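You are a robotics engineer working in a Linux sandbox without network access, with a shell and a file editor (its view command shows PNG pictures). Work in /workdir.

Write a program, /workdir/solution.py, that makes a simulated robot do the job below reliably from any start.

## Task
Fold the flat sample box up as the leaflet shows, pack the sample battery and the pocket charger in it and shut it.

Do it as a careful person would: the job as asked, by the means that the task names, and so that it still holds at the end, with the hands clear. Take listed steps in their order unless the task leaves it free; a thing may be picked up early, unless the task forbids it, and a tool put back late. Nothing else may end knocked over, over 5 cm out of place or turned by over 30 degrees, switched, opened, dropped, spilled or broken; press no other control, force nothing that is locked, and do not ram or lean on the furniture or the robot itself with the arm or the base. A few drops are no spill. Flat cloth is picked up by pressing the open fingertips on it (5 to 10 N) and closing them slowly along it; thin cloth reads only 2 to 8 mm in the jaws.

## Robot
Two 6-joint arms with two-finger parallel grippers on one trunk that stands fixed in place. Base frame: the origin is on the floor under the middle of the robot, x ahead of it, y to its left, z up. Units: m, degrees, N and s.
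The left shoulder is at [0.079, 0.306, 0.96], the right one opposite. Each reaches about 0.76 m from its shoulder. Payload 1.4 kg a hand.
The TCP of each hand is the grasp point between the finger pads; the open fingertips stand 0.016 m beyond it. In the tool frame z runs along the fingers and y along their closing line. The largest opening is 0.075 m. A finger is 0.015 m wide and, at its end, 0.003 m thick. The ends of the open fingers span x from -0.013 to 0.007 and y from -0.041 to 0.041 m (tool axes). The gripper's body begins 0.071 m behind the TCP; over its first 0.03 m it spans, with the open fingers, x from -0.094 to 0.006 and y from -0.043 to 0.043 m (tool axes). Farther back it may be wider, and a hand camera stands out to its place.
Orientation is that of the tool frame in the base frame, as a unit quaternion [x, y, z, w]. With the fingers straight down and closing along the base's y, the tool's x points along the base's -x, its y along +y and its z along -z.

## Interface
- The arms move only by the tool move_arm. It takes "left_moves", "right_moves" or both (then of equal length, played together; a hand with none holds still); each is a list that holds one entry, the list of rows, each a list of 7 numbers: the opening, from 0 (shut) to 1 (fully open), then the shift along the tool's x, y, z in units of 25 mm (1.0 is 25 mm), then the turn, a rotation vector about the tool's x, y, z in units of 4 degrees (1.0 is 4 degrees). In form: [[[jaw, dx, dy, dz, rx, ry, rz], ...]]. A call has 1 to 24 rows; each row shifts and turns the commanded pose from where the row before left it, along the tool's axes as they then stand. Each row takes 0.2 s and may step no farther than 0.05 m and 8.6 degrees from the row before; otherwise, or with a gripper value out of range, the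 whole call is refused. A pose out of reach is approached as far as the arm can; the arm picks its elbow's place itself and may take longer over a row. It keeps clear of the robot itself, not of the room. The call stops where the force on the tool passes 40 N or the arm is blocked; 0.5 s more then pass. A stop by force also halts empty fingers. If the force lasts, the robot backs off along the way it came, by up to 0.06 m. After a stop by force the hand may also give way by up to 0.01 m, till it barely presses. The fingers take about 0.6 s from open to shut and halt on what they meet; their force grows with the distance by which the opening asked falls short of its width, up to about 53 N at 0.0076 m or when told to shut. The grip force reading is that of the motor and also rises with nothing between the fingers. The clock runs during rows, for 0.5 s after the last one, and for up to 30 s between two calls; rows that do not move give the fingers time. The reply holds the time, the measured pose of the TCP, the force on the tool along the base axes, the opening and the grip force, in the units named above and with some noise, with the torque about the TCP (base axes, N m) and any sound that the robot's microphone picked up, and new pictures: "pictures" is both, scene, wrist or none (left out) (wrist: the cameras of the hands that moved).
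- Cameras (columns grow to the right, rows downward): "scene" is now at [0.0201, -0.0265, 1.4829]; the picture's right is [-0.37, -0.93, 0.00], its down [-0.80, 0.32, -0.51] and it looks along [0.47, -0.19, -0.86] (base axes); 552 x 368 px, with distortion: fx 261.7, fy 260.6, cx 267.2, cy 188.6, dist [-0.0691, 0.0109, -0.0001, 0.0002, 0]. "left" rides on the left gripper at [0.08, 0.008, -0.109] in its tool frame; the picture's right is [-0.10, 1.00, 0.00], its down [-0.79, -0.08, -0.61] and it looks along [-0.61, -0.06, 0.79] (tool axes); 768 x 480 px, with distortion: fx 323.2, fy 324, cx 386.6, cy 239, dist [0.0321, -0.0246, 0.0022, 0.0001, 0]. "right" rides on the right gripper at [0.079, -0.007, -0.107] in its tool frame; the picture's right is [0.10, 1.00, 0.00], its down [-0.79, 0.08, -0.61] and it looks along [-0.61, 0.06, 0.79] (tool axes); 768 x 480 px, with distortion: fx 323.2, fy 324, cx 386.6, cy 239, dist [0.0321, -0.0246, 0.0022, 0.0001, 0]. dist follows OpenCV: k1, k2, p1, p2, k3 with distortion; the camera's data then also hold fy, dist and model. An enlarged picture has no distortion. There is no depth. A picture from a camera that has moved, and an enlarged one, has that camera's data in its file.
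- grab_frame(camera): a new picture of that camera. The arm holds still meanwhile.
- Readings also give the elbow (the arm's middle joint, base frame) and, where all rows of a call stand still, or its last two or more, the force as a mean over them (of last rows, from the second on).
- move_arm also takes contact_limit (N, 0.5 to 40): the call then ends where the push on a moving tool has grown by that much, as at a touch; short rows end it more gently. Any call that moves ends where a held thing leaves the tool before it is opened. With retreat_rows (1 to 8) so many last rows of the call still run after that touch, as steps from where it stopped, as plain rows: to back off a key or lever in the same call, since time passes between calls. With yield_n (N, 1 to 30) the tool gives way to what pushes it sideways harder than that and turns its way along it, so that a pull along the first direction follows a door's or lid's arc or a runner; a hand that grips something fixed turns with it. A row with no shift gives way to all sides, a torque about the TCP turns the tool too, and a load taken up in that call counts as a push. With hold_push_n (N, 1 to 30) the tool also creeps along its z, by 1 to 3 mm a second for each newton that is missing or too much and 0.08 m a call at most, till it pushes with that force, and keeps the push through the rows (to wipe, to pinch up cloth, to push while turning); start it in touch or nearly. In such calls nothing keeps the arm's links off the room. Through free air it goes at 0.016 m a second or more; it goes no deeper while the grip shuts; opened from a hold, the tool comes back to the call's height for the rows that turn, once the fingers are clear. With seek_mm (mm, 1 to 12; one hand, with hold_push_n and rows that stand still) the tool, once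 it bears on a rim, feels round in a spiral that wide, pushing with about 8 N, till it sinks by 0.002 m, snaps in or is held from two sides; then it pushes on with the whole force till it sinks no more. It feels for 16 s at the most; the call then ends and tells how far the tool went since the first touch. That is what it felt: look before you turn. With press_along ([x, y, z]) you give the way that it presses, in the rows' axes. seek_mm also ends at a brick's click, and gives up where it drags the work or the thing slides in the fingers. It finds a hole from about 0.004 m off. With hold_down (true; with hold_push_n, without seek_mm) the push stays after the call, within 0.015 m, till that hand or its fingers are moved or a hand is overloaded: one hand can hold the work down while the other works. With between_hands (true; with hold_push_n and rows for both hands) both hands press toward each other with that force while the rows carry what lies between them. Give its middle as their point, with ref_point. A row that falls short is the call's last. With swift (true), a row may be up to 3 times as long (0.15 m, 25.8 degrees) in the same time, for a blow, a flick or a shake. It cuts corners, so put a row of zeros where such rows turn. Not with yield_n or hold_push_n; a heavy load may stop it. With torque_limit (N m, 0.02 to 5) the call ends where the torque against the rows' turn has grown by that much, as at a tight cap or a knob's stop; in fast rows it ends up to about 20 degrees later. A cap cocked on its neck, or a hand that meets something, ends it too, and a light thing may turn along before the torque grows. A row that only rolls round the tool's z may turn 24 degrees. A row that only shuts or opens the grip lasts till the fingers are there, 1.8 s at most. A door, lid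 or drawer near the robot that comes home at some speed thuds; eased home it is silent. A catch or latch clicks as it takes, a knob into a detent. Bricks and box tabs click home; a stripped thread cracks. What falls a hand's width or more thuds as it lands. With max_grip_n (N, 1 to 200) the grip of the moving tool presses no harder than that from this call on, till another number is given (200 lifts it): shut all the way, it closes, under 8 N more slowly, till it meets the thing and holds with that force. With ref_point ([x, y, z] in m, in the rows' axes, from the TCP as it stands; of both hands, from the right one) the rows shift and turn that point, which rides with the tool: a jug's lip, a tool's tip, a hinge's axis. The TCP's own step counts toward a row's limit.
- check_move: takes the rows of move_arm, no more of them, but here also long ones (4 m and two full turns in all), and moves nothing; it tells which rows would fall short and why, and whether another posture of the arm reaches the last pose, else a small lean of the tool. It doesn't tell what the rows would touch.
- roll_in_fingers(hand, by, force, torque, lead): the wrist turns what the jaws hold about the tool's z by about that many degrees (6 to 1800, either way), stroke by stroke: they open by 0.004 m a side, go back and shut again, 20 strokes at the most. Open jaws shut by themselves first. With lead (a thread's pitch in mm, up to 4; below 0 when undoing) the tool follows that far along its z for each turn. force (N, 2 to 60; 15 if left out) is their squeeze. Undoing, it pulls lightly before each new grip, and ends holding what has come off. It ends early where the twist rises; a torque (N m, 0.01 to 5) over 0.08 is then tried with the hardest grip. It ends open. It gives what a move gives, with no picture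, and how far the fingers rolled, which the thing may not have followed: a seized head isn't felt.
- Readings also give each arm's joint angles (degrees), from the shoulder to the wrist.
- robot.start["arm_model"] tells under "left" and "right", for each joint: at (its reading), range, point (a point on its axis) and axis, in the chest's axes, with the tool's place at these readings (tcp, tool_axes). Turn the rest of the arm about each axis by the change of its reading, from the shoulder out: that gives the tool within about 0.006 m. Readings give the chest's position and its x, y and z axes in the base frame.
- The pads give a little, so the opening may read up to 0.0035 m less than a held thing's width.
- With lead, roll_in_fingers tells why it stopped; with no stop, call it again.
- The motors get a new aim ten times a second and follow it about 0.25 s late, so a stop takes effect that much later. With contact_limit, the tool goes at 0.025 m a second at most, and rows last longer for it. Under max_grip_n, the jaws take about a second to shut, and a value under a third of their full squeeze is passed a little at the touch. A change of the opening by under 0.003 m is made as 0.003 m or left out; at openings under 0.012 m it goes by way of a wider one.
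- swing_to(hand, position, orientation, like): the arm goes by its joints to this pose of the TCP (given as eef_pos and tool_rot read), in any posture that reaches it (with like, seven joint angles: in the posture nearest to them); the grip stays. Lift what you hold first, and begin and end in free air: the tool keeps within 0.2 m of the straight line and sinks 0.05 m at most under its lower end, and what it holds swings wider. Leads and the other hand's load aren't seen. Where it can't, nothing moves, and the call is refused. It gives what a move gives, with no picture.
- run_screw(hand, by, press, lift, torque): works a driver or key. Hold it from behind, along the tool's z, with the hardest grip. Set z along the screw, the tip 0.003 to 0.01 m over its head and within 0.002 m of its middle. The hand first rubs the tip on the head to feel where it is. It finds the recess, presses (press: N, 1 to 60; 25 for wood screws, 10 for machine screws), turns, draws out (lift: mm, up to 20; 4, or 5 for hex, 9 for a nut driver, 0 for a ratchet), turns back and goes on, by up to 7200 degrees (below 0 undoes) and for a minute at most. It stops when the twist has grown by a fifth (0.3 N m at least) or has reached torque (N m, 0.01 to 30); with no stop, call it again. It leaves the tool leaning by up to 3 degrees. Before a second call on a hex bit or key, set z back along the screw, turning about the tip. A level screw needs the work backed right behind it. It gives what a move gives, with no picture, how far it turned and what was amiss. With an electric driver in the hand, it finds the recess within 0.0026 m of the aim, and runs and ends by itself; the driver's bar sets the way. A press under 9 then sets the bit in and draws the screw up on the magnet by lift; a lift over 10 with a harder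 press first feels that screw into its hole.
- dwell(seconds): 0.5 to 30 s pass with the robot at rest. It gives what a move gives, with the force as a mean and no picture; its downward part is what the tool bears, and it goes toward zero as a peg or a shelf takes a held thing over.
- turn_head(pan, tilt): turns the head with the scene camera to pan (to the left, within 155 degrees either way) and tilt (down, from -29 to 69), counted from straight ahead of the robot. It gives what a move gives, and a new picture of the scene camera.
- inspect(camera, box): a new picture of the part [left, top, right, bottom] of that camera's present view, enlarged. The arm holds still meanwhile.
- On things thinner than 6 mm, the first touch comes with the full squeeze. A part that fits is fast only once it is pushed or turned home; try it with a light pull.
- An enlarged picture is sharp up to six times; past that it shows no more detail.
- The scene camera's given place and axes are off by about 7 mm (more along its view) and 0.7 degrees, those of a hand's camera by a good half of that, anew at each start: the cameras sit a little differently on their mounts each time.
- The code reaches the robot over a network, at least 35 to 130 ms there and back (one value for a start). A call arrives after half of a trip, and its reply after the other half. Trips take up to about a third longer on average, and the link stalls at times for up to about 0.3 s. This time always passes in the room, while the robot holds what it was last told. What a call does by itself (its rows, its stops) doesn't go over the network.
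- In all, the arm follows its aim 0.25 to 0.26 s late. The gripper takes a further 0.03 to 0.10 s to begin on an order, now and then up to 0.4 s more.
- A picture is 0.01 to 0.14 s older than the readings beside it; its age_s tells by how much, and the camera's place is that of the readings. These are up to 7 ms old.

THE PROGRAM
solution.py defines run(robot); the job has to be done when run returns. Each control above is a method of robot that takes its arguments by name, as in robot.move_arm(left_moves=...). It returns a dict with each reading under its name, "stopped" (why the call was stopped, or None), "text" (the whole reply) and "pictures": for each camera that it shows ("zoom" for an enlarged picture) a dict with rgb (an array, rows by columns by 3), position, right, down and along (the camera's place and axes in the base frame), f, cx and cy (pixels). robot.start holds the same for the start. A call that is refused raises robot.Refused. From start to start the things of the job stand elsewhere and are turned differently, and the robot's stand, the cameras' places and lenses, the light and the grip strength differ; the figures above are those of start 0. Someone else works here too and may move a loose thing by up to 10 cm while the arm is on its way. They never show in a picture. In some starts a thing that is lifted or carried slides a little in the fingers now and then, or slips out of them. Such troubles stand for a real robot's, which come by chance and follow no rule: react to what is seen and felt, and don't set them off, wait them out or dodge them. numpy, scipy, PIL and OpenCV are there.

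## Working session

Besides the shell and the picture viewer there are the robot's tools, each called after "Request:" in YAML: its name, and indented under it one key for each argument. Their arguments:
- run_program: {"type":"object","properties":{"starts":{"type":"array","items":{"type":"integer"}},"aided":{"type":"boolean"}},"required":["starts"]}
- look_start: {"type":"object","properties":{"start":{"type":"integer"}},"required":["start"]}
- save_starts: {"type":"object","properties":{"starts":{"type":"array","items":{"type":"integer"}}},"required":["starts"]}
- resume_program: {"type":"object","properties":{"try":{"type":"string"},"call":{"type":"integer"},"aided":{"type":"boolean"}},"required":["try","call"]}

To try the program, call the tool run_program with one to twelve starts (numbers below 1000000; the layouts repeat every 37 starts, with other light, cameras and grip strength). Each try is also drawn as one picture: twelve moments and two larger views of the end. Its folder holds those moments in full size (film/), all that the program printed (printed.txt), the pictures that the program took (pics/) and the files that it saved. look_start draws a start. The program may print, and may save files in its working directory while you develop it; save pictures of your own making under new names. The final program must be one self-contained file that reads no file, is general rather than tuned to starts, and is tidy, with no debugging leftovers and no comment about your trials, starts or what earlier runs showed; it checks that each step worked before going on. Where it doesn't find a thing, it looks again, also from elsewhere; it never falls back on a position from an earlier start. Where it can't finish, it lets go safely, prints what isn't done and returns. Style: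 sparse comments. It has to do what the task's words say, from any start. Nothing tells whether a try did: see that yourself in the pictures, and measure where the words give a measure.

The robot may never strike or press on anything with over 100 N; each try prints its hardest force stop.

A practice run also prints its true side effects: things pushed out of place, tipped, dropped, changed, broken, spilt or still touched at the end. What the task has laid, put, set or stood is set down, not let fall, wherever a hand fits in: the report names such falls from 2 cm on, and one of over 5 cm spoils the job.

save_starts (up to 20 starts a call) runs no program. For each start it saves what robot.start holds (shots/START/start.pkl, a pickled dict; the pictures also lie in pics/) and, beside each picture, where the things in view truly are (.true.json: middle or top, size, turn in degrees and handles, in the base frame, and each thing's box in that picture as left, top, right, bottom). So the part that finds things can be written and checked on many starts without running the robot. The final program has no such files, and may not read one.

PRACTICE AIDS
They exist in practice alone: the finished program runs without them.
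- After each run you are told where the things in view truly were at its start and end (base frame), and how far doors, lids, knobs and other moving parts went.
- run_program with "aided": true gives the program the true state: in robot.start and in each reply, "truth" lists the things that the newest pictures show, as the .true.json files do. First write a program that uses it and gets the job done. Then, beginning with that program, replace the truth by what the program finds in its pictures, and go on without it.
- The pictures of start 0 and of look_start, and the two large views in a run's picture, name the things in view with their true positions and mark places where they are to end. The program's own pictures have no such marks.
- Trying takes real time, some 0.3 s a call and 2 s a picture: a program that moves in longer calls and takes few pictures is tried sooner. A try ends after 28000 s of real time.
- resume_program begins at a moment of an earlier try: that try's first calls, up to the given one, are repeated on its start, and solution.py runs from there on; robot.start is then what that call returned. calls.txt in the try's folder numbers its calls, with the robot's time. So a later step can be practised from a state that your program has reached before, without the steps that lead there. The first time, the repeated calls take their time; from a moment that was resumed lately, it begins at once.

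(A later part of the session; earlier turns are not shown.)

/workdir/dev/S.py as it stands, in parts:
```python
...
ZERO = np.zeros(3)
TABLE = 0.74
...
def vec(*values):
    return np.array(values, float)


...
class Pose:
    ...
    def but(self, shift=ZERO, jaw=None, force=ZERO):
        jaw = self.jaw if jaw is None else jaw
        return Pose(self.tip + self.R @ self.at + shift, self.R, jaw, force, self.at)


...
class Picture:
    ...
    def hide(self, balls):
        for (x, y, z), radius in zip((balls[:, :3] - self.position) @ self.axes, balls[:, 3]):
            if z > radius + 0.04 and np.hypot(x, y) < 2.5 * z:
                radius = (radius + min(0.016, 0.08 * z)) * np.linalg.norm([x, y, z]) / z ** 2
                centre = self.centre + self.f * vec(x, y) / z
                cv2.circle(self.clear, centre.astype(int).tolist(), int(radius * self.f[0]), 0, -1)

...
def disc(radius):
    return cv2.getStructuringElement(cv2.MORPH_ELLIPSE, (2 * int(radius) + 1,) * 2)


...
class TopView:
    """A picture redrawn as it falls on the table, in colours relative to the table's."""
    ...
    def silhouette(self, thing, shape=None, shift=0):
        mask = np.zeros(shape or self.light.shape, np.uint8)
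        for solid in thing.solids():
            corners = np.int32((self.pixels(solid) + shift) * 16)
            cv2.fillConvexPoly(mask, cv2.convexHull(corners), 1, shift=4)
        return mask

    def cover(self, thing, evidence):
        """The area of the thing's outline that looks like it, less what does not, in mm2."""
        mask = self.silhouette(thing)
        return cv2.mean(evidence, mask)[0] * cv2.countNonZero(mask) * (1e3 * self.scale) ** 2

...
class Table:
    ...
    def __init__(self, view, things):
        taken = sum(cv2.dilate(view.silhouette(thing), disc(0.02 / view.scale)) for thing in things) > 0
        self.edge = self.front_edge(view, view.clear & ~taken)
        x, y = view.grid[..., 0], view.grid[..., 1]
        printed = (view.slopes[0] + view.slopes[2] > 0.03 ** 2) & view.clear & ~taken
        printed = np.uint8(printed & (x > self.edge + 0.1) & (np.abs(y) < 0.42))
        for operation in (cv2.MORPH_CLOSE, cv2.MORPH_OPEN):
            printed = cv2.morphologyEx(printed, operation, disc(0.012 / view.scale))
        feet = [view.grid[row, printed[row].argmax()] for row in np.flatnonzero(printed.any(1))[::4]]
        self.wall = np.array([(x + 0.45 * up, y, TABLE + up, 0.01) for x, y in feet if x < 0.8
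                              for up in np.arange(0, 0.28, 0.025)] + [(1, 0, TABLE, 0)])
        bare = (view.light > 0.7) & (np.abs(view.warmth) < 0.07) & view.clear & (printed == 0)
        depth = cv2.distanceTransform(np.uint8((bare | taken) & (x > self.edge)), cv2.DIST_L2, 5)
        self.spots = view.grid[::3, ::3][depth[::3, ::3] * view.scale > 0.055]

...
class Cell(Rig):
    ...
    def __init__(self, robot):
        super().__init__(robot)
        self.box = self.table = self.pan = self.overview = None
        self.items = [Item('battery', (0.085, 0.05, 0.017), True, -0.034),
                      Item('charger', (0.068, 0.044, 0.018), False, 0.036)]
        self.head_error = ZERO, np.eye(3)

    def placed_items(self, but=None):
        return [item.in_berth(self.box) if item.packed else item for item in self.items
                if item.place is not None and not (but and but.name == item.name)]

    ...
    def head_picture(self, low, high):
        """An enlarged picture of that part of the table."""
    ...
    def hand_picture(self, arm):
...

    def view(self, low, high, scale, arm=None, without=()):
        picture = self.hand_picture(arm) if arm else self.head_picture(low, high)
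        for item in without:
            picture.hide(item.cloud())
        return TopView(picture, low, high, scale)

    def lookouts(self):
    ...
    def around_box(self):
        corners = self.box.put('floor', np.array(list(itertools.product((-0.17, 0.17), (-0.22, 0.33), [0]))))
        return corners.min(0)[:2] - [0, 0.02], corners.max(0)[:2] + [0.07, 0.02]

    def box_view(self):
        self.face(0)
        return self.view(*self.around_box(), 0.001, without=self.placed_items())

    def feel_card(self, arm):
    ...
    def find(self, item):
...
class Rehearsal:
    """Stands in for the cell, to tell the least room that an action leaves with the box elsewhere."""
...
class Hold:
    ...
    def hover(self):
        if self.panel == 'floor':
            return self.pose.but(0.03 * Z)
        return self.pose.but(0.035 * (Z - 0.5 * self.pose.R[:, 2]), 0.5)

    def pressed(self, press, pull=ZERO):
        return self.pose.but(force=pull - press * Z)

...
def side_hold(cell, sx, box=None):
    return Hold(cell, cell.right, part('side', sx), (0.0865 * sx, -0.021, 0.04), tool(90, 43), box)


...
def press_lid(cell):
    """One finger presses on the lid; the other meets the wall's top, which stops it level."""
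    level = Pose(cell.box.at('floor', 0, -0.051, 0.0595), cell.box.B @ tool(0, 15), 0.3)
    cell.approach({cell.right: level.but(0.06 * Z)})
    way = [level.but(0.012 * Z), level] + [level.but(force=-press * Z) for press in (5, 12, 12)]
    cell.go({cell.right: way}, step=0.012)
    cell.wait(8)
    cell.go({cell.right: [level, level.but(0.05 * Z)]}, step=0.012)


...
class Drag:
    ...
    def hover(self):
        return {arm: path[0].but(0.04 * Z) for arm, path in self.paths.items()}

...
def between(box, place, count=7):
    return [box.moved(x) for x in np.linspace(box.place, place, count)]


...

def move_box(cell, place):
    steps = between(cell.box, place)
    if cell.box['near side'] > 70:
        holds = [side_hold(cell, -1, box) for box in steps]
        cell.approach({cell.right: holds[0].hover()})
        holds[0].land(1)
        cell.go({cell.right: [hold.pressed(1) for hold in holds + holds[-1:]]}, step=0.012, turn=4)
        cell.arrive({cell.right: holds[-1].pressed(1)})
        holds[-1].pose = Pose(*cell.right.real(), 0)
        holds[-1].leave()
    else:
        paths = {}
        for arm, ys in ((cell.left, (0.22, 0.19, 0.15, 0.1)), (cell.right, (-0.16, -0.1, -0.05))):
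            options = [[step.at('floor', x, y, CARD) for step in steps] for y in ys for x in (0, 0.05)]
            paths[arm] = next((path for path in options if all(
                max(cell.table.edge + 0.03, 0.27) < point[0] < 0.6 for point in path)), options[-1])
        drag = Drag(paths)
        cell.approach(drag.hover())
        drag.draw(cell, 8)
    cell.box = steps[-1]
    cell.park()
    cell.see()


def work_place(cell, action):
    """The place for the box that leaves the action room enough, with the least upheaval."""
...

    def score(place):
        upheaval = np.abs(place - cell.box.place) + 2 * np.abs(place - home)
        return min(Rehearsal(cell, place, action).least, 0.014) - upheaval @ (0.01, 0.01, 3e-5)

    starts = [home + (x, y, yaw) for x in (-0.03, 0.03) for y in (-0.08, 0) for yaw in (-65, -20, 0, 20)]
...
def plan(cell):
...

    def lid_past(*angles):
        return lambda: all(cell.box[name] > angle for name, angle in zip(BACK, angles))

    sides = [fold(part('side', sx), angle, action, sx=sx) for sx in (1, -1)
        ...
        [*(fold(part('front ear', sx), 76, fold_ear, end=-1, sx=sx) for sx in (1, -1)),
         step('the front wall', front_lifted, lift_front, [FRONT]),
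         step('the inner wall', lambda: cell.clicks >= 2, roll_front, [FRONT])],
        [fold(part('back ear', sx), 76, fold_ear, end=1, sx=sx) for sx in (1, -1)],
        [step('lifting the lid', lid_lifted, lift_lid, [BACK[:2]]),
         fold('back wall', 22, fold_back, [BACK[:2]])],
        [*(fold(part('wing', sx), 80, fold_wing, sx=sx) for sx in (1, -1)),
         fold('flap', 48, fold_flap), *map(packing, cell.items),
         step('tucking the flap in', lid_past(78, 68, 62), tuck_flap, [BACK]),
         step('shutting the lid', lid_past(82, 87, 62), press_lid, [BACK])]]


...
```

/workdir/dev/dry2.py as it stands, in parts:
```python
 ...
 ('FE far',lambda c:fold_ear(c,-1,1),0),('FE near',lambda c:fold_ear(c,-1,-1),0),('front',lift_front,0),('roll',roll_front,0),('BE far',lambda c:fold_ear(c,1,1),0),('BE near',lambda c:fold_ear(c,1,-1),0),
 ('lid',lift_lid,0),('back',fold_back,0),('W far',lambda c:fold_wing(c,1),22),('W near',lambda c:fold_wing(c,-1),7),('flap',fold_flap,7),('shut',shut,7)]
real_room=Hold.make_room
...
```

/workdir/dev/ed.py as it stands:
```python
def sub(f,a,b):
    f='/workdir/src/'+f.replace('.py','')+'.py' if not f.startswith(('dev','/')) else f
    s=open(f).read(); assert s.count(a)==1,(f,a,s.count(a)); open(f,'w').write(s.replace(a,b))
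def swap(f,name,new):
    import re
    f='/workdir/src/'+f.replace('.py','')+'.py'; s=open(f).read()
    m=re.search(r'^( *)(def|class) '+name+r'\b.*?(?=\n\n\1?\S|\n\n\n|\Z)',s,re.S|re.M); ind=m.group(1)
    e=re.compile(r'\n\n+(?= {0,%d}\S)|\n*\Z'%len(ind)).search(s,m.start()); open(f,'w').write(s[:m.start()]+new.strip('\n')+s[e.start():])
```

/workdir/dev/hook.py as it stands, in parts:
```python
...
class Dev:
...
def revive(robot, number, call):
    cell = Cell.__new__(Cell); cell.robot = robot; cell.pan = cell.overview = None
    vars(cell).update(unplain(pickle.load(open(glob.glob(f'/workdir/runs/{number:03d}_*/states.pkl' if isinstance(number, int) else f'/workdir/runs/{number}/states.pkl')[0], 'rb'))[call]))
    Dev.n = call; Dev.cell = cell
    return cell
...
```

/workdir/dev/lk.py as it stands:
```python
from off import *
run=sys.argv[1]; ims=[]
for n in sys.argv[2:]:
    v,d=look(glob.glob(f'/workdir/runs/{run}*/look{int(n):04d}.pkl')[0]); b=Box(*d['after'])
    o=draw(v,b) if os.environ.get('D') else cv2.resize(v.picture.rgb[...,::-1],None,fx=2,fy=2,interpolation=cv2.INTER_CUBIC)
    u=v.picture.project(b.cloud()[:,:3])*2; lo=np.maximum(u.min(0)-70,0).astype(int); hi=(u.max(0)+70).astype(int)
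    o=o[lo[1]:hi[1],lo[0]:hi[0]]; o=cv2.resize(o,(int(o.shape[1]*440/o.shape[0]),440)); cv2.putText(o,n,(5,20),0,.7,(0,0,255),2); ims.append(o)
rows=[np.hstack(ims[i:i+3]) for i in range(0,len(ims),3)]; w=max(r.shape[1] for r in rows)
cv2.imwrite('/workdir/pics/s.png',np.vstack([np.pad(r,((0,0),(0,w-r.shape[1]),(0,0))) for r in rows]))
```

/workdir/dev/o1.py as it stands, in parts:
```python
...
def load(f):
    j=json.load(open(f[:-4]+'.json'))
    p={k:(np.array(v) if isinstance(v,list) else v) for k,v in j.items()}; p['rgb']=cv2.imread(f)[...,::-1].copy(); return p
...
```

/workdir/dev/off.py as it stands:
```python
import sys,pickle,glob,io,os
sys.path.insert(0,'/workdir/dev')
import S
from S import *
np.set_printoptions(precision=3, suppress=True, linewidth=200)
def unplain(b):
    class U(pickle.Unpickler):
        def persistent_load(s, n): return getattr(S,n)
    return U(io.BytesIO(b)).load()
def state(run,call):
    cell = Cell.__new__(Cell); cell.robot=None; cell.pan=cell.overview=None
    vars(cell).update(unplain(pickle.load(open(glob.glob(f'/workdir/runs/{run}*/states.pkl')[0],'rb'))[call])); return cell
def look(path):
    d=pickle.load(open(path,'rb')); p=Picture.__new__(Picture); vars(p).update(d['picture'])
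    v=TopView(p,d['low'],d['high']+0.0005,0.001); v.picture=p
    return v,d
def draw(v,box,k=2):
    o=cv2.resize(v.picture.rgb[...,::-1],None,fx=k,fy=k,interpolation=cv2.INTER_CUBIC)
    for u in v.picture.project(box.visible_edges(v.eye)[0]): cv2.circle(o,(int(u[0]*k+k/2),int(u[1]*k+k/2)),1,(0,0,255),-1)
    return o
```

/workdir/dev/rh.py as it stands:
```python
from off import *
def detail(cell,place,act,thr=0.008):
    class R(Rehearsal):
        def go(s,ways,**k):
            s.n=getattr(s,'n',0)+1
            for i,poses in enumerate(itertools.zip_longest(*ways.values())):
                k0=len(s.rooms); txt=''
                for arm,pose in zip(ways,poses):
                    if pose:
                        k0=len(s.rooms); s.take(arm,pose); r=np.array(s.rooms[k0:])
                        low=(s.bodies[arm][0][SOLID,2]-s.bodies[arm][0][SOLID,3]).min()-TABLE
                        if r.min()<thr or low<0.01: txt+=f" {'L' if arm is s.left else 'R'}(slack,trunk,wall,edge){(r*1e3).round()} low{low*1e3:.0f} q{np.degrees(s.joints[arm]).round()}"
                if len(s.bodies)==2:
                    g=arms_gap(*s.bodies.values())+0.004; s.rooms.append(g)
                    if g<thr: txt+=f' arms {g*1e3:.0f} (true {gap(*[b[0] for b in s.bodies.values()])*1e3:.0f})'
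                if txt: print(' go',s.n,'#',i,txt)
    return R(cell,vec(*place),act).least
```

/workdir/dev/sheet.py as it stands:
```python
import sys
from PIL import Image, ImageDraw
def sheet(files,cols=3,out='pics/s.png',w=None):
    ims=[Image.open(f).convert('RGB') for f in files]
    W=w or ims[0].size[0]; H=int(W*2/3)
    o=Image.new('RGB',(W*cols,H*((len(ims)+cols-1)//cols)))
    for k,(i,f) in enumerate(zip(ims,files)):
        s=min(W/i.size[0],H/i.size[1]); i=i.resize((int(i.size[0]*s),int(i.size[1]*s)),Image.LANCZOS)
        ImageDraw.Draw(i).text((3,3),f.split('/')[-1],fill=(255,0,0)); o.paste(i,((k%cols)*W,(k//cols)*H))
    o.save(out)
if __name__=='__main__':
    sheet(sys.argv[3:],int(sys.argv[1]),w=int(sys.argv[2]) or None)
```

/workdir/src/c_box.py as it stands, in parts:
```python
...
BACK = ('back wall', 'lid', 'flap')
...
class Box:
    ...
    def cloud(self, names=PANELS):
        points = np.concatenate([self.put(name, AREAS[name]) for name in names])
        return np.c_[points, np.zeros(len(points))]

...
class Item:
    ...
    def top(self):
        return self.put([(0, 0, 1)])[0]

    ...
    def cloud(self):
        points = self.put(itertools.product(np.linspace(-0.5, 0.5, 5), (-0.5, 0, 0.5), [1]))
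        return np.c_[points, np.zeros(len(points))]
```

```bash
cd /workdir && sed -i "s/('shut',shut,7)/('shut',tuck_flap,7)/" dev/dry2.py && cat > dev/w3.py <<'E'
from rh import *
def setup(c,edge,leaf,slope=0):
    c.table.edge=edge; c.table.wall=np.array([(leaf+slope*y+0.45*h,y,TABLE+h,0.01) for y in np.arange(-0.25,0.2,0.016) for h in np.arange(0,.28,.025)])
cell=state('055_start2',379); print(cell.table.edge,[i.place for i in cell.items])
def hold(c): h=side_hold(c,-1); c.go({c.right:[h.hover(),h.pressed(1)]})
setup(cell,0.2,0.9)
for y in (-.12,-.05,0.02):
  for yaw in (-80,-60,-30,0,30,50):
        print('  ',y,yaw,[round(Rehearsal(cell,vec(x,y,yaw),hold).least*1e3) for x in np.arange(.29,.56,.03)])
import time
for edge,leaf in ((0.2,0.56),(0.27,0.64),(0.365,0.73)):
    setup(cell,edge,leaf)
    for k,places in ((0,((edge+.1,.3),(edge+.2,.42))),(1,((edge+.1,-.4),(edge+.2,-.3)))):
      for p in places:
        it=cell.items[k]; it.place=vec(*p,20); act=functools.partial(try_carry,item=it); t=time.time()
        w=work_place(cell,act); print(edge,it.name,p,w,round(Rehearsal(cell,w,act).least*1e3),'hold',round(Rehearsal(cell,w,hold).least*1e3),round(time.time()-t))
E
python3 dev/w3.py
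```

```text
0.22400000000000006 [array([  0.44 ,  -0.463, 135.875]), array([ 0.315,  0.398, 38.875])]
   -0.12 -80 [-85, -85, -58, -36, -7, 23, 53, 83, 113, 122]
   -0.12 -60 [-85, -85, -67, -37, -15, 15, 45, 75, 105, 129]
   -0.12 -30 [-86, -66, -38, -10, 20, 50, 80, 109, 129, 133]
   -0.12 0 [-39, -9, 21, 51, 81, 108, 112, 109, 106, 104]
   -0.12 30 [-6, -1, -4, -6, -7, -9, -10, -11, -12, -14]
   -0.12 50 [-47, -52, -56, -59, -62, -65, -67, -69, -72, -76]
   -0.05 -80 [-85, -85, -56, -35, -6, 24, 54, 84, 114, 111]
   -0.05 -60 [-85, -85, -66, -36, -14, 16, 46, 76, 106, 122]
   -0.05 -30 [-86, -65, -37, -9, 21, 51, 81, 111, 132, 128]
   -0.05 0 [-39, -9, 21, 51, 81, 111, 122, 120, 119, 118]
   -0.05 30 [-6, 24, 43, 36, 30, 25, 21, 17, 14, -2]
   -0.05 50 [-14, -20, -26, -30, -35, -39, -42, -45, -50, -58]
   0.02 -80 [-85, -85, -55, -34, -5, 25, 55, 85, 100, 76]
   0.02 -60 [-85, -85, -64, -36, -13, 17, 47, 77, 107, 110]
   0.02 -30 [-86, -63, -37, -7, 23, 53, 83, 113, 125, 120]
   0.02 0 [-38, -8, 22, 52, 82, 112, 132, 128, 123, 116]
   0.02 30 [-6, 25, 55, 75, 67, 59, 53, 47, 31, 0]
   0.02 50 [20, 10, 2, -4, -9, -14, -19, -26, -36, -49]
0.2 battery (0.30000000000000004, 0.3) [ 0.41  -0.048  0.   ] 15 hold 40 1
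0.2 battery (0.4, 0.42) [ 0.41  -0.048  0.   ] 15 hold 40 1
0.2 charger (0.30000000000000004, -0.4) [ 0.4   -0.048  0.   ] 40 hold 50 1
0.2 charger (0.4, -0.3) [ 0.4   -0.048  0.   ] 50 hold 50 1
0.27 battery (0.37, 0.3) [  0.41   -0.048 -52.5  ] 17 hold -10 1
0.27 battery (0.47000000000000003, 0.42) [  0.41   -0.048 -52.5  ] 17 hold -10 1
0.27 charger (0.37, -0.4) [ 0.4   -0.048  0.   ] 48 hold 71 1
0.27 charger (0.47000000000000003, -0.3) [ 0.4   -0.048  0.   ] 56 hold 71 1
0.365 battery (0.46499999999999997, 0.3) [  0.45   -0.046 -75.   ] 14 hold 30 1
0.365 battery (0.565, 0.42) [  0.45   -0.048 -62.5  ] -17 hold 26 1
0.365 charger (0.46499999999999997, -0.4) [ 0.43  -0.048  0.   ] 15 hold 15 1
0.365 charger (0.565, -0.3) [ 0.43  -0.048  0.   ] 15 hold 15 1
```

```bash
cd /workdir && cat > dev/w2.py <<'E'
from ed import *
sub('g_job','''    def score(place):
        upheaval = np.abs(place - cell.box.place) + 2 * np.abs(place - home)
        return min(Rehearsal(cell, place, action).least, 0.014) - upheaval @ (0.01, 0.01, 3e-5)
''','''    def try_hold(rehearsal):
        if upright(cell.box):
            rehearsal.go({cell.right: [side_hold(rehearsal, -1).pressed(1)]})

    def score(place):
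        least = min(Rehearsal(cell, place, trial).least for trial in (action, try_hold))
        upheaval = np.abs(place - cell.box.place) + 2 * np.abs(place - home)
        return min(least, 0.014) - upheaval @ (0.01, 0.01, 3e-5)
''')
sub('g_job','''def move_box(cell, place):
    steps = between(cell.box, place)
    if cell.box['near side'] > 70:''','''def upright(box):
    return box['near side'] > 70


def move_box(cell, place):
    steps = between(cell.box, place)
    if upright(cell.box):''')
E
python3 dev/w2.py; ./build; python3 dev/w3.py | tail -12; python3 - <<'E'
import glob,json
for s in range(20):
    f=glob.glob(f'/workdir/shots/{s}/**/*scene*.true.json',recursive=True)
    if not f: continue
    t=json.load(open(f[0])); t=t if isinstance(t,list) else t.get('things',t)
    d={x['name']:x for x in t}
    print(s,[ (n[-7:],[round(v,2) for v in d[n]['centre'][:2]],d[n].get('yaw')) for n in ('flat sample box','sample battery','pocket charger') if n in d])
E
./build ""
```

```text
0.2 battery (0.30000000000000004, 0.3) [ 0.41  -0.048  0.   ] 15 hold 40 1
0.2 battery (0.4, 0.42) [ 0.41  -0.048  0.   ] 15 hold 40 2
0.2 charger (0.30000000000000004, -0.4) [ 0.4   -0.048  0.   ] 40 hold 50 2
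0.2 charger (0.4, -0.3) [ 0.4   -0.048  0.   ] 50 hold 50 2
0.27 battery (0.37, 0.3) [  0.425  -0.048 -47.5  ] 22 hold 9 2
0.27 battery (0.47000000000000003, 0.42) [  0.425  -0.048 -47.5  ] 22 hold 9 2
0.27 charger (0.37, -0.4) [ 0.4   -0.048  0.   ] 48 hold 71 2
0.27 charger (0.47000000000000003, -0.3) [ 0.4   -0.048  0.   ] 56 hold 71 2
0.365 battery (0.46499999999999997, 0.3) [  0.45   -0.046 -75.   ] 14 hold 30 2
0.365 battery (0.565, 0.42) [  0.45   -0.048 -62.5  ] -17 hold 26 2
0.365 charger (0.46499999999999997, -0.4) [ 0.43  -0.048  0.   ] 15 hold 15 1
0.365 charger (0.565, -0.3) [ 0.43  -0.048  0.   ] 15 hold 15 1
0 [('ple box', [0.53, -0.2], 30.0), ('battery', [0.55, 0.25], -120.0), ('charger', [0.45, -0.44], -175.0)]
1 [('ple box', [0.51, -0.09], -5.0), ('battery', [0.4, 0.3], -94.0), ('charger', [0.66, -0.46], 29.0)]
2 [('ple box', [0.42, 0.0], -169.0), ('battery', [0.42, 0.46], -46.0), ('charger', [0.31, -0.4], -129.0)]
3 [('ple box', [0.37, -0.08], -1.0), ('battery', [0.37, 0.28], -133.0), ('charger', [0.44, -0.42], 152.0)]
4 [('ple box', [0.42, -0.02], 13.0), ('battery', [0.52, 0.37], -46.0), ('charger', [0.6, -0.27], 122.0)]
5 [('ple box', [0.39, -0.05], 0.0), ('battery', [0.29, 0.3], 130.0), ('charger', [0.47, -0.3], -81.0)]
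6 [('ple box', [0.49, -0.01], -170.0), ('battery', [0.39, 0.3], -175.0), ('charger', [0.43, -0.41], -16.0)]
7 [('ple box', [0.48, -0.16], 18.0), ('battery', [0.53, 0.31], 27.0), ('charger', [0.43, -0.45], -9.0)]
8 [('ple box', [0.4, -0.08], 153.0), ('battery', [0.29, 0.3], 36.0), ('charger', [0.38, -0.41], -65.0)]
9 [('ple box', [0.43, 0.0], 123.0), ('battery', [0.46, 0.29], -111.0), ('charger', [0.55, -0.33], -55.0)]
10 [('ple box', [0.36, -0.01], -34.0), ('battery', [0.37, 0.35], 95.0), ('charger', [0.39, -0.25], 75.0)]
11 [('ple box', [0.48, -0.06], -6.0), ('battery', [0.59, 0.26], 86.0), ('charger', [0.57, -0.48], 84.0)]
12 [('ple box', [0.41, 0.03], -22.0), ('battery', [0.46, 0.4], 93.0), ('charger', [0.38, -0.25], 23.0)]
13 [('ple box', [0.36, -0.06], 8.0), ('battery', [0.45, 0.31], -149.0), ('charger', [0.4, -0.35], -152.0)]
14 [('ple box', [0.52, -0.07], 21.0), ('battery', [0.53, 0.26], -15.0), ('charger', [0.49, -0.35], -147.0)]
15 [('ple box', [0.44, -0.07], -24.0), ('battery', [0.47, 0.26], -19.0), ('charger', [0.49, -0.39], -145.0)]
16 [('ple box', [0.51, -0.07], 156.0), ('battery', [0.46, 0.26], 159.0), ('charger', [0.4, -0.45], 22.0)]
17 [('ple box', [0.47, -0.11], -2.0), ('battery', [0.58, 0.34], 70.0), ('charger', [0.71, -0.33], -13.0)]
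18 [('ple box', [0.35, -0.12], 14.0), ('battery', [0.41, 0.22], 178.0), ('charger', [0.3, -0.4], -52.0)]
19 [('ple box', [0.51, 0.03], 24.0), ('battery', [0.55, 0.31], -118.0), ('charger', [0.41, -0.26], 142.0)]
```

Request:
run_program:
  starts: [18,11]
  aided: true

```text
start 18: the program ran to its end; ended at 1064 s after 423 calls; force stops 0; side effects: none; picture: runs/058_start18/film.png
truly, at the start (base frame, m): flat sample box middle [0.35, -0.115, 0.741], turned 14.0 degrees; sample battery middle [0.406, 0.219, 0.748], turned 178.0 degrees; flat sample box inside top [0.35, -0.114, 0.743], turned 14.0 degrees; pocket charger middle [0.305, -0.402, 0.749], turned -52.0 degrees; flat sample box lid middle [0.305, 0.065, 0.741], turned to -0.0 degrees (shut 90.0, open 0.0); flat sample box left lid wing middle [0.204, 0.043, 0.741], turned to 0.0 degrees (shut 90.0, open 0.0); flat sample box back wall middle [0.327, -0.022, 0.741], turned to -0.0 degrees (shut 90.0, open 0.0); flat sample box lid flap middle [0.285, 0.149, 0.741], turned to -0.0 degrees (shut 90.0, open 0.0); flat sample box left back ear middle [0.216, -0.053, 0.741], turned to 0.0 degrees (shut 90.0, open 0.0); flat sample box right lid wing middle [0.405, 0.093, 0.741], turned to 0.0 degrees (shut 90.0, open 0.0); flat sample box right back ear middle [0.44, 0.002, 0.741], turned to 0.0 degrees (shut 90.0, open 0.0); flat sample box wall top middle [0.381, -0.24, 0.741], turned to -0.0 degrees (shut 90.0, open 0.0); flat sample box front wall middle [0.373, -0.208, 0.741], turned to -0.0 degrees (shut 90.0, open 0.0); flat sample box left front ear middle [0.261, -0.233, 0.741], turned to -0.0 degrees (shut 90.0, open 0.0); flat sample box inner wall middle [0.389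, -0.271, 0.741], turned to -0.0 degrees (shut 90.0, open 0.0); flat sample box left side middle [0.238, -0.143, 0.741], turned to -0.0 degrees (shut 90.0, open 0.0)
truly, at the end (base frame, m): flat sample box middle [0.413, -0.059, 0.741], turned -1.0 degrees; sample battery middle [0.379, -0.051, 0.751], turned 179.0 degrees; flat sample box wall top middle [0.412, -0.122, 0.8], turned to 88.0 degrees (shut 90.0, open 0.0)
truly, parts that move: flat sample box lid turns from 90 (shut) to 0 (open) degrees: -0 at the start, -0 to 86.6 on the way, 86.6 at the end; flat sample box left lid wing turns from 90 (shut) to 0 (open) degrees: 0 at the start, 0 to 151.1 on the way, 89.7 at the end; flat sample box back wall turns from 90 (shut) to 0 (open) degrees: -0 at the start, -1 to 90.4 on the way, 87.4 at the end; flat sample box lid flap turns from 90 (shut) to 0 (open) degrees: -0 at the start, -15.2 to 111.4 on the way, 92 at the end; flat sample box left back ear turns from 90 (shut) to 0 (open) degrees: 0 at the start, -3.2 to 150.7 on the way, 89.5 at the end; flat sample box right lid wing turns from 90 (shut) to 0 (open) degrees: 0 at the start, 0 to 150.4 on the way, 89 at the end; flat sample box right back ear turns from 90 (shut) to 0 (open) degrees: 0 at the start, 0 to 147.7 on the way, 89.4 at the end; flat sample box wall top turns from 90 (shut) to 0 (open) degrees: -0 at the start, -0.1 to 97.6 on the way, 88 at the end
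The box is folded, packed and shut.
END box 0.413 -0.059 -1 err(7,11,-0.1) S+~90 S-~90 FE+~90 FE-=90 fr~90 top=88(est 81) in~98 BE+~91 BE-~93 bk~90 lid~90 flap~64 W+~92 W-~92 423 calls

start 11: the program ran to its end; ended at 1279 s after 522 calls; force stops 0; side effects: none; picture: runs/058_start11/film.png
truly, at the start (base frame, m): flat sample box middle [0.477, -0.061, 0.741], turned -6.0 degrees; sample battery middle [0.59, 0.262, 0.748], turned 86.0 degrees; flat sample box inside top [0.477, -0.059, 0.743], turned -6.0 degrees; pocket charger middle [0.574, -0.478, 0.749], turned 84.0 degrees; flat sample box left front ear middle [0.352, -0.142, 0.741], turned to -0.0 degrees (shut 90.0, open 0.0); flat sample box inner wall middle [0.461, -0.22, 0.741], turned to -0.0 degrees (shut 90.0, open 0.0); flat sample box wall top middle [0.464, -0.189, 0.741], turned to -0.0 degrees (shut 90.0, open 0.0); flat sample box front wall middle [0.467, -0.156, 0.741], turned to -0.0 degrees (shut 90.0, open 0.0); flat sample box left side middle [0.361, -0.05, 0.741], turned to -0.0 degrees (shut 90.0, open 0.0); flat sample box right front ear middle [0.582, -0.165, 0.741], turned to -0.0 degrees (shut 90.0, open 0.0); flat sample box left back ear middle [0.371, 0.043, 0.741], turned to 0.0 degrees (shut 90.0, open 0.0); flat sample box back wall middle [0.486, 0.034, 0.741], turned to -0.0 degrees (shut 90.0, open 0.0); flat sample box right side middle [0.592, -0.073, 0.741], turned to -0.0 degrees (shut 90.0, open 0.0); flat sample box lid flap middle [0.504, 0.21, 0.741], turned to -0.0 degrees (shut 90.0, open 0.0); flat sample box left lid wing middle [0.393, 0.138, 0.741], turned to 0.0 degrees (shut 90.0, open 0.0); flat sample box right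 back ear middle [0.601, 0.02, 0.741], turned to 0.0 degrees (shut 90.0, open 0.0)
truly, at the end (base frame, m): flat sample box middle [0.429, -0.053, 0.741], turned -2.0 degrees; sample battery middle [0.4, -0.053, 0.751], turned 179.0 degrees; flat sample box wall top middle [0.428, -0.116, 0.8], turned to 82.8 degrees (shut 90.0, open 0.0)
truly, parts that move: flat sample box left front ear turns from 90 (shut) to 0 (open) degrees: -0 at the start, -13 to 150.8 on the way, 89.6 at the end; flat sample box inner wall turns from 90 (shut) to 0 (open) degrees: -0 at the start, -0 to 99.2 on the way, 97.6 at the end; flat sample box wall top turns from 90 (shut) to 0 (open) degrees: -0 at the start, -0 to 98.6 on the way, 82.8 at the end; flat sample box front wall turns from 90 (shut) to 0 (open) degrees: -0 at the start, -0 to 90.9 on the way, 89.6 at the end; flat sample box left side turns from 90 (shut) to 0 (open) degrees: -0 at the start, -1.7 to 141 on the way, 91.1 at the end; flat sample box right front ear turns from 90 (shut) to 0 (open) degrees: -0 at the start, -2.6 to 150.8 on the way, 89.6 at the end; flat sample box left back ear turns from 90 (shut) to 0 (open) degrees: 0 at the start, -13 to 150.1 on the way, 89.5 at the end; flat sample box back wall turns from 90 (shut) to 0 (open) degrees: -0 at the start, -0.8 to 90.4 on the way, 87.8 at the end
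The box is folded, packed and shut.
END box 0.429 -0.053 -2 err(-13,6,2.0) S+~90 S-~90 FE+~90 FE-~90 fr~90 top=83 in~98 BE+~90 BE-~85 bk~89 lid~93 flap~90 W+~88 W-~92 522 calls
```

```bash
cd /workdir; for s in 18 11; do W=200 dev/lg 058_start$s | grep -v learn | head -90; done
```

```text
 > 0.350 -0.115 14 err(6,7,-0.3) 
   [10 8s] find battery [ 0.413  0.224 90.   ] err(7,5,2) z0.748 tilt0
   [12 8s] find charger [ 0.307 -0.396 38.125] err(2,6,0) z0.749 tilt0
[13 8s] ===== the calibration
[28 30s] ===== the calibration
   [30 30s] slide_item battery [0.4   0.296]
   [37 52s] find battery [ 0.399  0.295 88.5  ] err(6,5,-0) z0.748 tilt0
   [37 52s] move_box [ 0.38  -0.128  0.   ] > 0.372 -0.134 3 err(5,7,-0.6) 
   [52 78s] move_box [ 0.377 -0.112  2.438] > 0.372 -0.122 3 err(5,6,-0.6) 
[85 136s] ===== the far side > 0.372 -0.122 3 err(6,7,-0.6) S+~73
[100 181s] ===== the near side
   [102 181s] slide_item battery [0.412 0.344]
   [112 204s] find battery [ 0.413  0.345 90.   ] err(7,4,1) z0.748 tilt0
   [112 204s] move_box [ 0.4   -0.048 20.   ] > 0.392 -0.065 16 err(6,7,0.2) S+~73 > 0.393 -0.065 17 err(7,8,0.0) S+~73 S-~66
[136 266s] ===== the near side > 0.393 -0.065 17 err(7,8,0.0) S+~73 S-~80
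[149 309s] ===== the far front ear > 0.393 -0.069 14 err(6,6,0.0) S+~73 S-~80 FE+~93
[163 355s] ===== the near front ear > 0.392 -0.070 15 err(7,6,-0.4) S+~73 S-~78 FE+~93 FE-=90
[177 398s] ===== the front wall > 0.392 -0.070 15 err(7,6,-0.4) S+~73 S-~78 FE+~94 FE-=90 fr=50 top=2(est 7) in=1
[192 441s] ===== the inner wall
   [204 484s] heard click, click > 0.396 -0.071 15 err(5,7,-0.2) TRAY
[208 495s] ===== the far back ear > 0.397 -0.070 15 err(6,7,-0.2) TRAY BE+~91
[222 541s] ===== the near back ear
   [224 541s] move_box [ 0.365 -0.041  0.   ] > 0.362 -0.046 0 err(6,7,-0.2) TRAY BE+~91 > 0.363 -0.045 0 err(6,8,-0.6) TRAY BE
[246 616s] ===== lifting the lid
   [248 616s] move_box [ 0.37  -0.128  0.   ] > 0.364 -0.129 0 err(5,7,0.2) TRAY BE > 0.365 -0.130 0 err(5,7,-0.6) TRAY BE bk~6 lid~10
[270 683s] ===== the back wall
   [272 683s] move_box [ 0.37  -0.101  0.   ] > 0.365 -0.107 0 err(6,7,0.0) TRAY BE bk~6 lid~10 > 0.367 -0.107 0 err(5,9,0.0) TRAY BE bk~40 lid~10
[295 754s] ===== the far wing
   [297 754s] move_box [ 0.385 -0.048 20.   ] > 0.381 -0.058 20 err(5,10,-0.4) TRAY BE bk~40 lid=13 > 0.382 -0.058 20 err(5,10,-0.4) TRAY BE bk~36 lid=12 W+=90
[319 819s] ===== the near wing
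   [321 819s] move_box [ 0.435 -0.09   0.   ] > 0.429 -0.097 1 err(5,8,-0.6) TRAY BE bk~36 lid~11 W+~92 > 0.429 -0.097 0 err(6,7,0.0) TRAY BE bk~36 lid~11 flap=-2 W+~92 W-~92
[345 890s] ===== the flap > 0.430 -0.097 0 err(6,7,-0.4) TRAY BE bk~32 lid~11 flap=62 W+~92 W-~92
[359 933s] ===== packing the battery
   [361 933s] move_box [ 0.415 -0.048  0.   ] > 0.412 -0.056 0 err(5,10,-0.2) TRAY BE bk~32 lid=13 flap=62 W+~92 W-=90
   [372 953s] carry_in battery
   [383 979s] find battery [ 0.388 -0.041 91.5  ] err(10,8,2) z0.751 tilt0 > 0.412 -0.056 0 err(6,9,0.0) TRAY BE bk~32 lid=13 flap=62 W+~92 W-=90
[384 979s] ===== packing the charger
   [385 979s] carry_in charger
   [396 1002s] find charger [ 0.456 -0.046 89.25 ] err(8,7,0) z0.752 tilt0 > 0.412 -0.056 0 err(6,9,0.0) TRAY BE bk~32 lid=13 flap=62 W+~92 W-=90
[398 1002s] ===== tucking the flap in > 0.413 -0.059 -1 err(7,11,-0.1) TRAY BE bk~90 lid~90 flap~64 W+~92 W-~92
   [423 1064s] END 972s real {'swing_to': 1, 'move_arm': 635, 'turn_head': 1, 'inspect': 51, 'grab_frame': 11, 'dwell': 174}

 > 0.477 -0.061 -6 err(-15,5,1.1) 
   [10 6s] find battery [ 0.571  0.267 -3.75 ] err(-19,5,0) z0.748 tilt0
   [12 6s] find charger [ 0.564 -0.474 -6.   ] err(-10,4,0) z0.749 tilt0
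[13 6s] ===== the calibration
[28 28s] ===== the calibration
   [30 28s] slide_item battery [0.496 0.356]
   [37 50s] find battery [ 0.498  0.355 -0.75 ] err(-21,5,2) z0.748 tilt0
   [37 50s] move_box [  0.43   -0.048 -27.5  ] > 0.455 -0.061 -23 err(-14,3,0.8) 
   [50 74s] move_box [  0.43   -0.048 -27.5  ] > 0.448 -0.055 -26 err(-15,3,0.6) 
[84 136s] ===== the far side
   [86 136s] move_box [  0.428  -0.051 -27.938] > 0.446 -0.055 -28 err(-15,4,1.2)  > 0.446 -0.055 -28 err(-15,3,1.2) 
[114 205s] ===== the far side > 0.446 -0.055 -28 err(-15,4,1.2) S+~70
[129 242s] ===== the far side > 0.446 -0.055 -28 err(-14,3,1.2) S+~81
[142 284s] ===== the near side
   [143 284s] find battery [ 0.499  0.356 -0.75 ] err(-20,6,2) z0.748 tilt0
   [144 284s] move_box [ 0.43  -0.048 20.   ] > 0.448 -0.044 8 err(-14,5,1.1) S+~81 > 0.449 -0.045 9 err(-11,5,1.6) S+~81 S-~63
[168 351s] ===== the near side > 0.449 -0.045 9 err(-14,5,1.2) S+~81 S-~82
[181 392s] ===== the far front ear
   [183 392s] move_box [  0.415  -0.048 -15.   ] > 0.430 -0.051 -16 err(-14,3,1.4) S+~81 S-~82 > 0.429 -0.053 -18 err(-14,3,1.5) S+~82 S-~82 FE+~96
[206 460s] ===== the near front ear
   [208 460s] move_box [ 0.415 -0.048  0.   ] > 0.429 -0.048 -1 err(-14,3,1.0) S+~82 S-~82 FE+~96 > 0.429 -0.049 -1 err(-14,4,1.4) S+~82 S-~82 FE+~96 FE-=90
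[229 524s] ===== the front wall > 0.429 -0.049 -1 err(-14,4,1.6) S+~81 S-~82 FE+~92 FE-=90(est 86) fr=50 top=1 in=1
[244 564s] ===== the inner wall
   [246 564s] move_box [ 0.415 -0.048  5.   ] > 0.430 -0.048 4 err(-14,3,1.0) S+~81 S-~82 FE+~92 FE-=90(est 86) fr=49 top=1 in=1
   [265 639s] heard click, click > 0.432 -0.048 4 err(-15,3,0.6) TRAY
[269 650s] ===== the far back ear
   [271 650s] move_box [ 0.415 -0.033 20.   ] > 0.430 -0.036 18 err(-15,4,1.2) TRAY > 0.430 -0.036 18 err(-14,4,0.9) TRAY BE+~90
[293 719s] ===== the near back ear
   [295 719s] move_box [  0.495  -0.033 -10.   ] > 0.510 -0.037 -11 err(-14,4,1.2) TRAY BE+~90 > 0.512 -0.036 -11 err(-14,4,1.2) TRAY BE+~90 BE-~85
[317 790s] ===== lifting the lid
   [319 790s] move_box [ 0.425 -0.048  0.   ] > 0.438 -0.050 -1 err(-14,4,0.8) TRAY BE+~90 BE-~85 > 0.439 -0.051 -2 err(-14,4,1.1) TRAY BE+~90 BE-~85 bk~4 lid=12
[345 859s] ===== the back wall > 0.441 -0.051 -2 err(-14,3,0.3) TRAY BE+~90 BE-~85 bk~34 lid=18
[359 903s] ===== the far wing
   [361 903s] move_box [ 0.415 -0.048 22.5  ] > 0.429 -0.051 21 err(-14,5,1.1) TRAY BE+~90 BE-~85 bk~34 lid=17 > 0.429 -0.051 21 err(-14,6,0.8) TRAY BE+~90 BE-~85 bk~34 lid=17 W+=90
[383 971s] ===== the near wing
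   [385 971s] move_box [ 0.425 -0.048  7.5  ] > 0.440 -0.055 6 err(-14,7,1.1) TRAY BE+~90 BE-~85 bk~34 lid=17 W+~88 > 0.439 -0.054 6 err(-14,4,0.9) TRAY BE+~90 BE-~85 bk~36 lid=17 flap=-4(est 0) W+~88
[407 1041s] ===== the flap > 0.440 -0.053 6 err(-14,3,0.9) TRAY BE+~90 BE-~85 bk~26 lid=18 flap=61(est 57) W+~88 W-=89
[421 1084s] ===== packing the battery
   [423 1084s] move_box [  0.435  -0.031 -75.   ] > 0.452 -0.032 -75 err(-14,4,1.1) TRAY BE+~90 BE-~85 bk~26 lid~16 flap~57 W+~88 W-~92
   [435 1110s] carry_in battery
   [453 1135s] find battery [ 0.437 -0.007 16.625] err(-6,-3,2) z0.751 tilt0 > 0.452 -0.032 -75 err(-14,4,0.9) TRAY BE+~90 BE-~85 bk~26 lid~16 flap~57 W+~88 W-~92
[455 1136s] ===== packing the charger
   [456 1136s] move_box [ 0.415 -0.048  0.   ] > 0.429 -0.049 -1 err(-14,4,1.0) TRAY BE+~90 BE-~85 bk~26 lid=17 flap=61 W+~88 W-=89
   [467 1161s] slide_item charger [ 0.484 -0.448]
   [474 1174s] find charger [  0.488  -0.447 174.5  ] err(-11,3,0) z0.749 tilt0 > 0.429 -0.049 -1 err(-14,5,1.0) TRAY BE+~90 BE-~85 bk~26 lid=17 flap=61 W+~88 W-=89
[475 1174s] ===== packing the charger
   [476 1174s] carry_in charger
   [489 1200s] find charger [ 0.452 -0.039 90.75 ] err(-13,5,1) z0.752 tilt0
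   [490 1200s] find battery [ 0.388 -0.046 91.5  ] err(-11,3,2) z0.751 tilt0 > 0.429 -0.049 -1 err(-14,5,1.0) TRAY BE+~90 BE-~85 bk~26 lid=17 flap=61 W+~88 W-=89
[491 1200s] ===== tucking the flap in > 0.429 -0.053 -2 err(-13,7,2.0) TRAY BE+~90 BE-~85 bk~89 lid~86 flap~90 W+~88 W-~92
[515 1256s] ===== shutting the lid > 0.429 -0.053 -2 err(-13,6,2.0) TRAY BE+~90 BE-~85 bk~89 lid~93 flap~90 W+~88 W-~92
   [522 1279s] END 1176s real {'swing_to': 1, 'move_arm': 755, 'turn_head': 3, 'inspect': 78, 'grab_frame': 13, 'dwell': 194}
```

```bash
cd /workdir
cat > dev/sm <<'E'
#!/usr/bin/env python3
import sys,re,glob
for d in sorted(glob.glob(f'/workdir/runs/{sys.argv[1]}*')):
    print('##',d.split('/')[-1]); seen={}; last=''; prev=None; n=0; moves=0
    for l in open(d+'/log.txt'):
        l=l.rstrip(); l=re.sub(r'S\+[=~](89|90|91) S-[=~](88|89|90|91) FE\+[=~](89|90) FE-[=~](89|90) fr[=~]9[01] top[=~]\d+(\(est 81\))? in[=~]\d+(\(est 98\))?','TRAY',l)
        if '] see' in l: last=l
        moves+='move_box' in l
        out=None
        if '=====' in l:
            name=l.split('===== ')[1]; seen[name]=seen.get(name,0)+1
            if seen[name]>(2 if 'side' in name or 'calib' in name else 1) or (seen[name]==2 and 'side' in name and not re.search(r'S[+-][=~][4-7]\d \d+s$',last)): out=f'{l}  AGAIN (prev {prev}) after {last[last.find("box"):]}'
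            prev=l.split()[0][1:]
        elif re.search('HITCH|STOPPED|agreement|REJECTED|Traceback|Error|TILT|nudge|tilt[1-9]',l): out=l[:170]
        elif m:=re.search(r'find .*err\((-?\d+),(-?\d+),(-?\d+)',l):
            b=re.search(r'err\((-?\d+),(-?\d+)',last)
            if b and (max(abs(int(m[1])-int(b[1])),abs(int(m[2])-int(b[2])))>12 or abs(int(m[3]))>10): out=l
        elif '] see' in l and any(abs(int(a)-int(b))>13 for k,a,b in re.findall(r'(\S+)=(-?\d+)\(est (-?\d+)',l)): out=l
        if out and n<22: print('  ',out[:230]); n+=1
    print('   last:',last[:200],'| moves',moves)
E
chmod +x dev/sm; dev/sm 058; ls runs/058_start18/look* | tail -1; D=1 python3 dev/lk.py 058_start18 423; cp pics/s.png pics/s1.png;  python3 dev/lk.py 058_start18 423; python3 dev/sheet.py 2 600 pics/s1.png pics/s.png
```

```text
## 058_start11
   [114 205s] ===== the far side  AGAIN (prev 84) after box 0.446 -0.055 -28 err(-15,3,1.2)  1s
   [129 242s] ===== the far side  AGAIN (prev 114) after box 0.446 -0.055 -28 err(-15,4,1.2) S+~70 1s
   [475 1174s] ===== packing the charger  AGAIN (prev 455) after box 0.429 -0.049 -1 err(-14,5,1.0) TRAY BE+~90 BE-~85 bk~26 lid=17 flap=61 W+~88 W-=89 1s
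   last: [522 1279s] see box 0.429 -0.053 -2 err(-13,6,2.0) TRAY BE+~90 BE-~85 bk~89 lid~93 flap~90 W+~88 W-~92 2s | moves 14
## 058_start18
   last: [423 1064s] see box 0.413 -0.059 -1 err(7,11,-0.1) TRAY BE+~91 BE-~93 bk~90 lid~90 flap~64 W+~92 W-~92 2s | moves 9
runs/058_start18/look0423.pkl
```

View /workdir/pics/s.png

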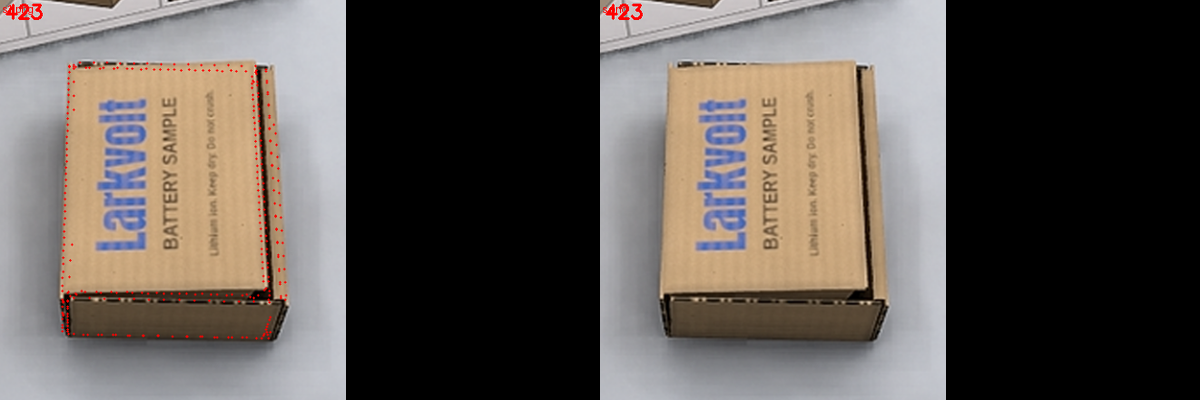

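```bash
cd /workdir && cat > dev/w2.py <<'E'
from ed import *
sub('e_cell','''    def view(self, low, high, scale, arm=None, without=()):
        picture = self.hand_picture(arm) if arm else self.head_picture(low, high)
        for item in without:
            picture.hide(item.cloud())
        return TopView(picture, low, high, scale)
''','''    def view(self, low, high, scale, arm=None):
        picture = self.hand_picture(arm) if arm else self.head_picture(low, high)
        return TopView(picture, low, high, scale)
''')
sub('e_cell','''        return self.view(*self.around_box(), 0.001, without=self.placed_items())
''','''        view = self.view(*self.around_box(), 0.001)
        view.card[view.covered(self.placed_items(), 0.012) & (view.card < 0)] = 0
        return view
''')
sub('d_sight','''    def cover(self''','''    def covered(self, things, margin):
        mask = sum(map(self.silhouette, things), np.zeros(self.light.shape, np.uint8))
        return cv2.dilate(mask, disc(margin / self.scale)) > 0

    def cover(self''')
sub('d_sight',"taken = sum(cv2.dilate(view.silhouette(thing), disc(0.02 / view.scale)) for thing in things) > 0","taken = view.covered(things, 0.02)")
sub('g_job','''    def lid_past(*angles):
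        return lambda: all(cell.box[name] > angle for name, angle in zip(BACK, angles))
''','''    def tucked():
        return cell.box['back wall'] > 78 and cell.box['lid'] > 68

    def shut():
        return cell.pressed and tucked() and cell.box['back wall'] + cell.box['lid'] > 176
''')
sub('g_job',"lid_past(78, 68, 62)","tucked")
sub('g_job',"lid_past(82, 87, 62)","shut")
sub('f_folds',"""    cell.go({cell.right: [level, level.but(0.05 * Z)]}, step=0.012)
""","""    cell.pressed = True
    cell.go({cell.right: [level, level.but(0.05 * Z)]}, step=0.012)
""")
sub('e_cell',"self.head_error = ZERO, np.eye(3)\n\n    def placed","self.head_error, self.pressed = (ZERO, np.eye(3)), False\n\n    def placed")
sub('dev/hook.py',"    Dev.n = call; Dev.cell = cell","    vars(cell).setdefault('pressed', False); Dev.n = call; Dev.cell = cell")
E
python3 dev/w2.py; ./build ""
```

```text
(no output)
```

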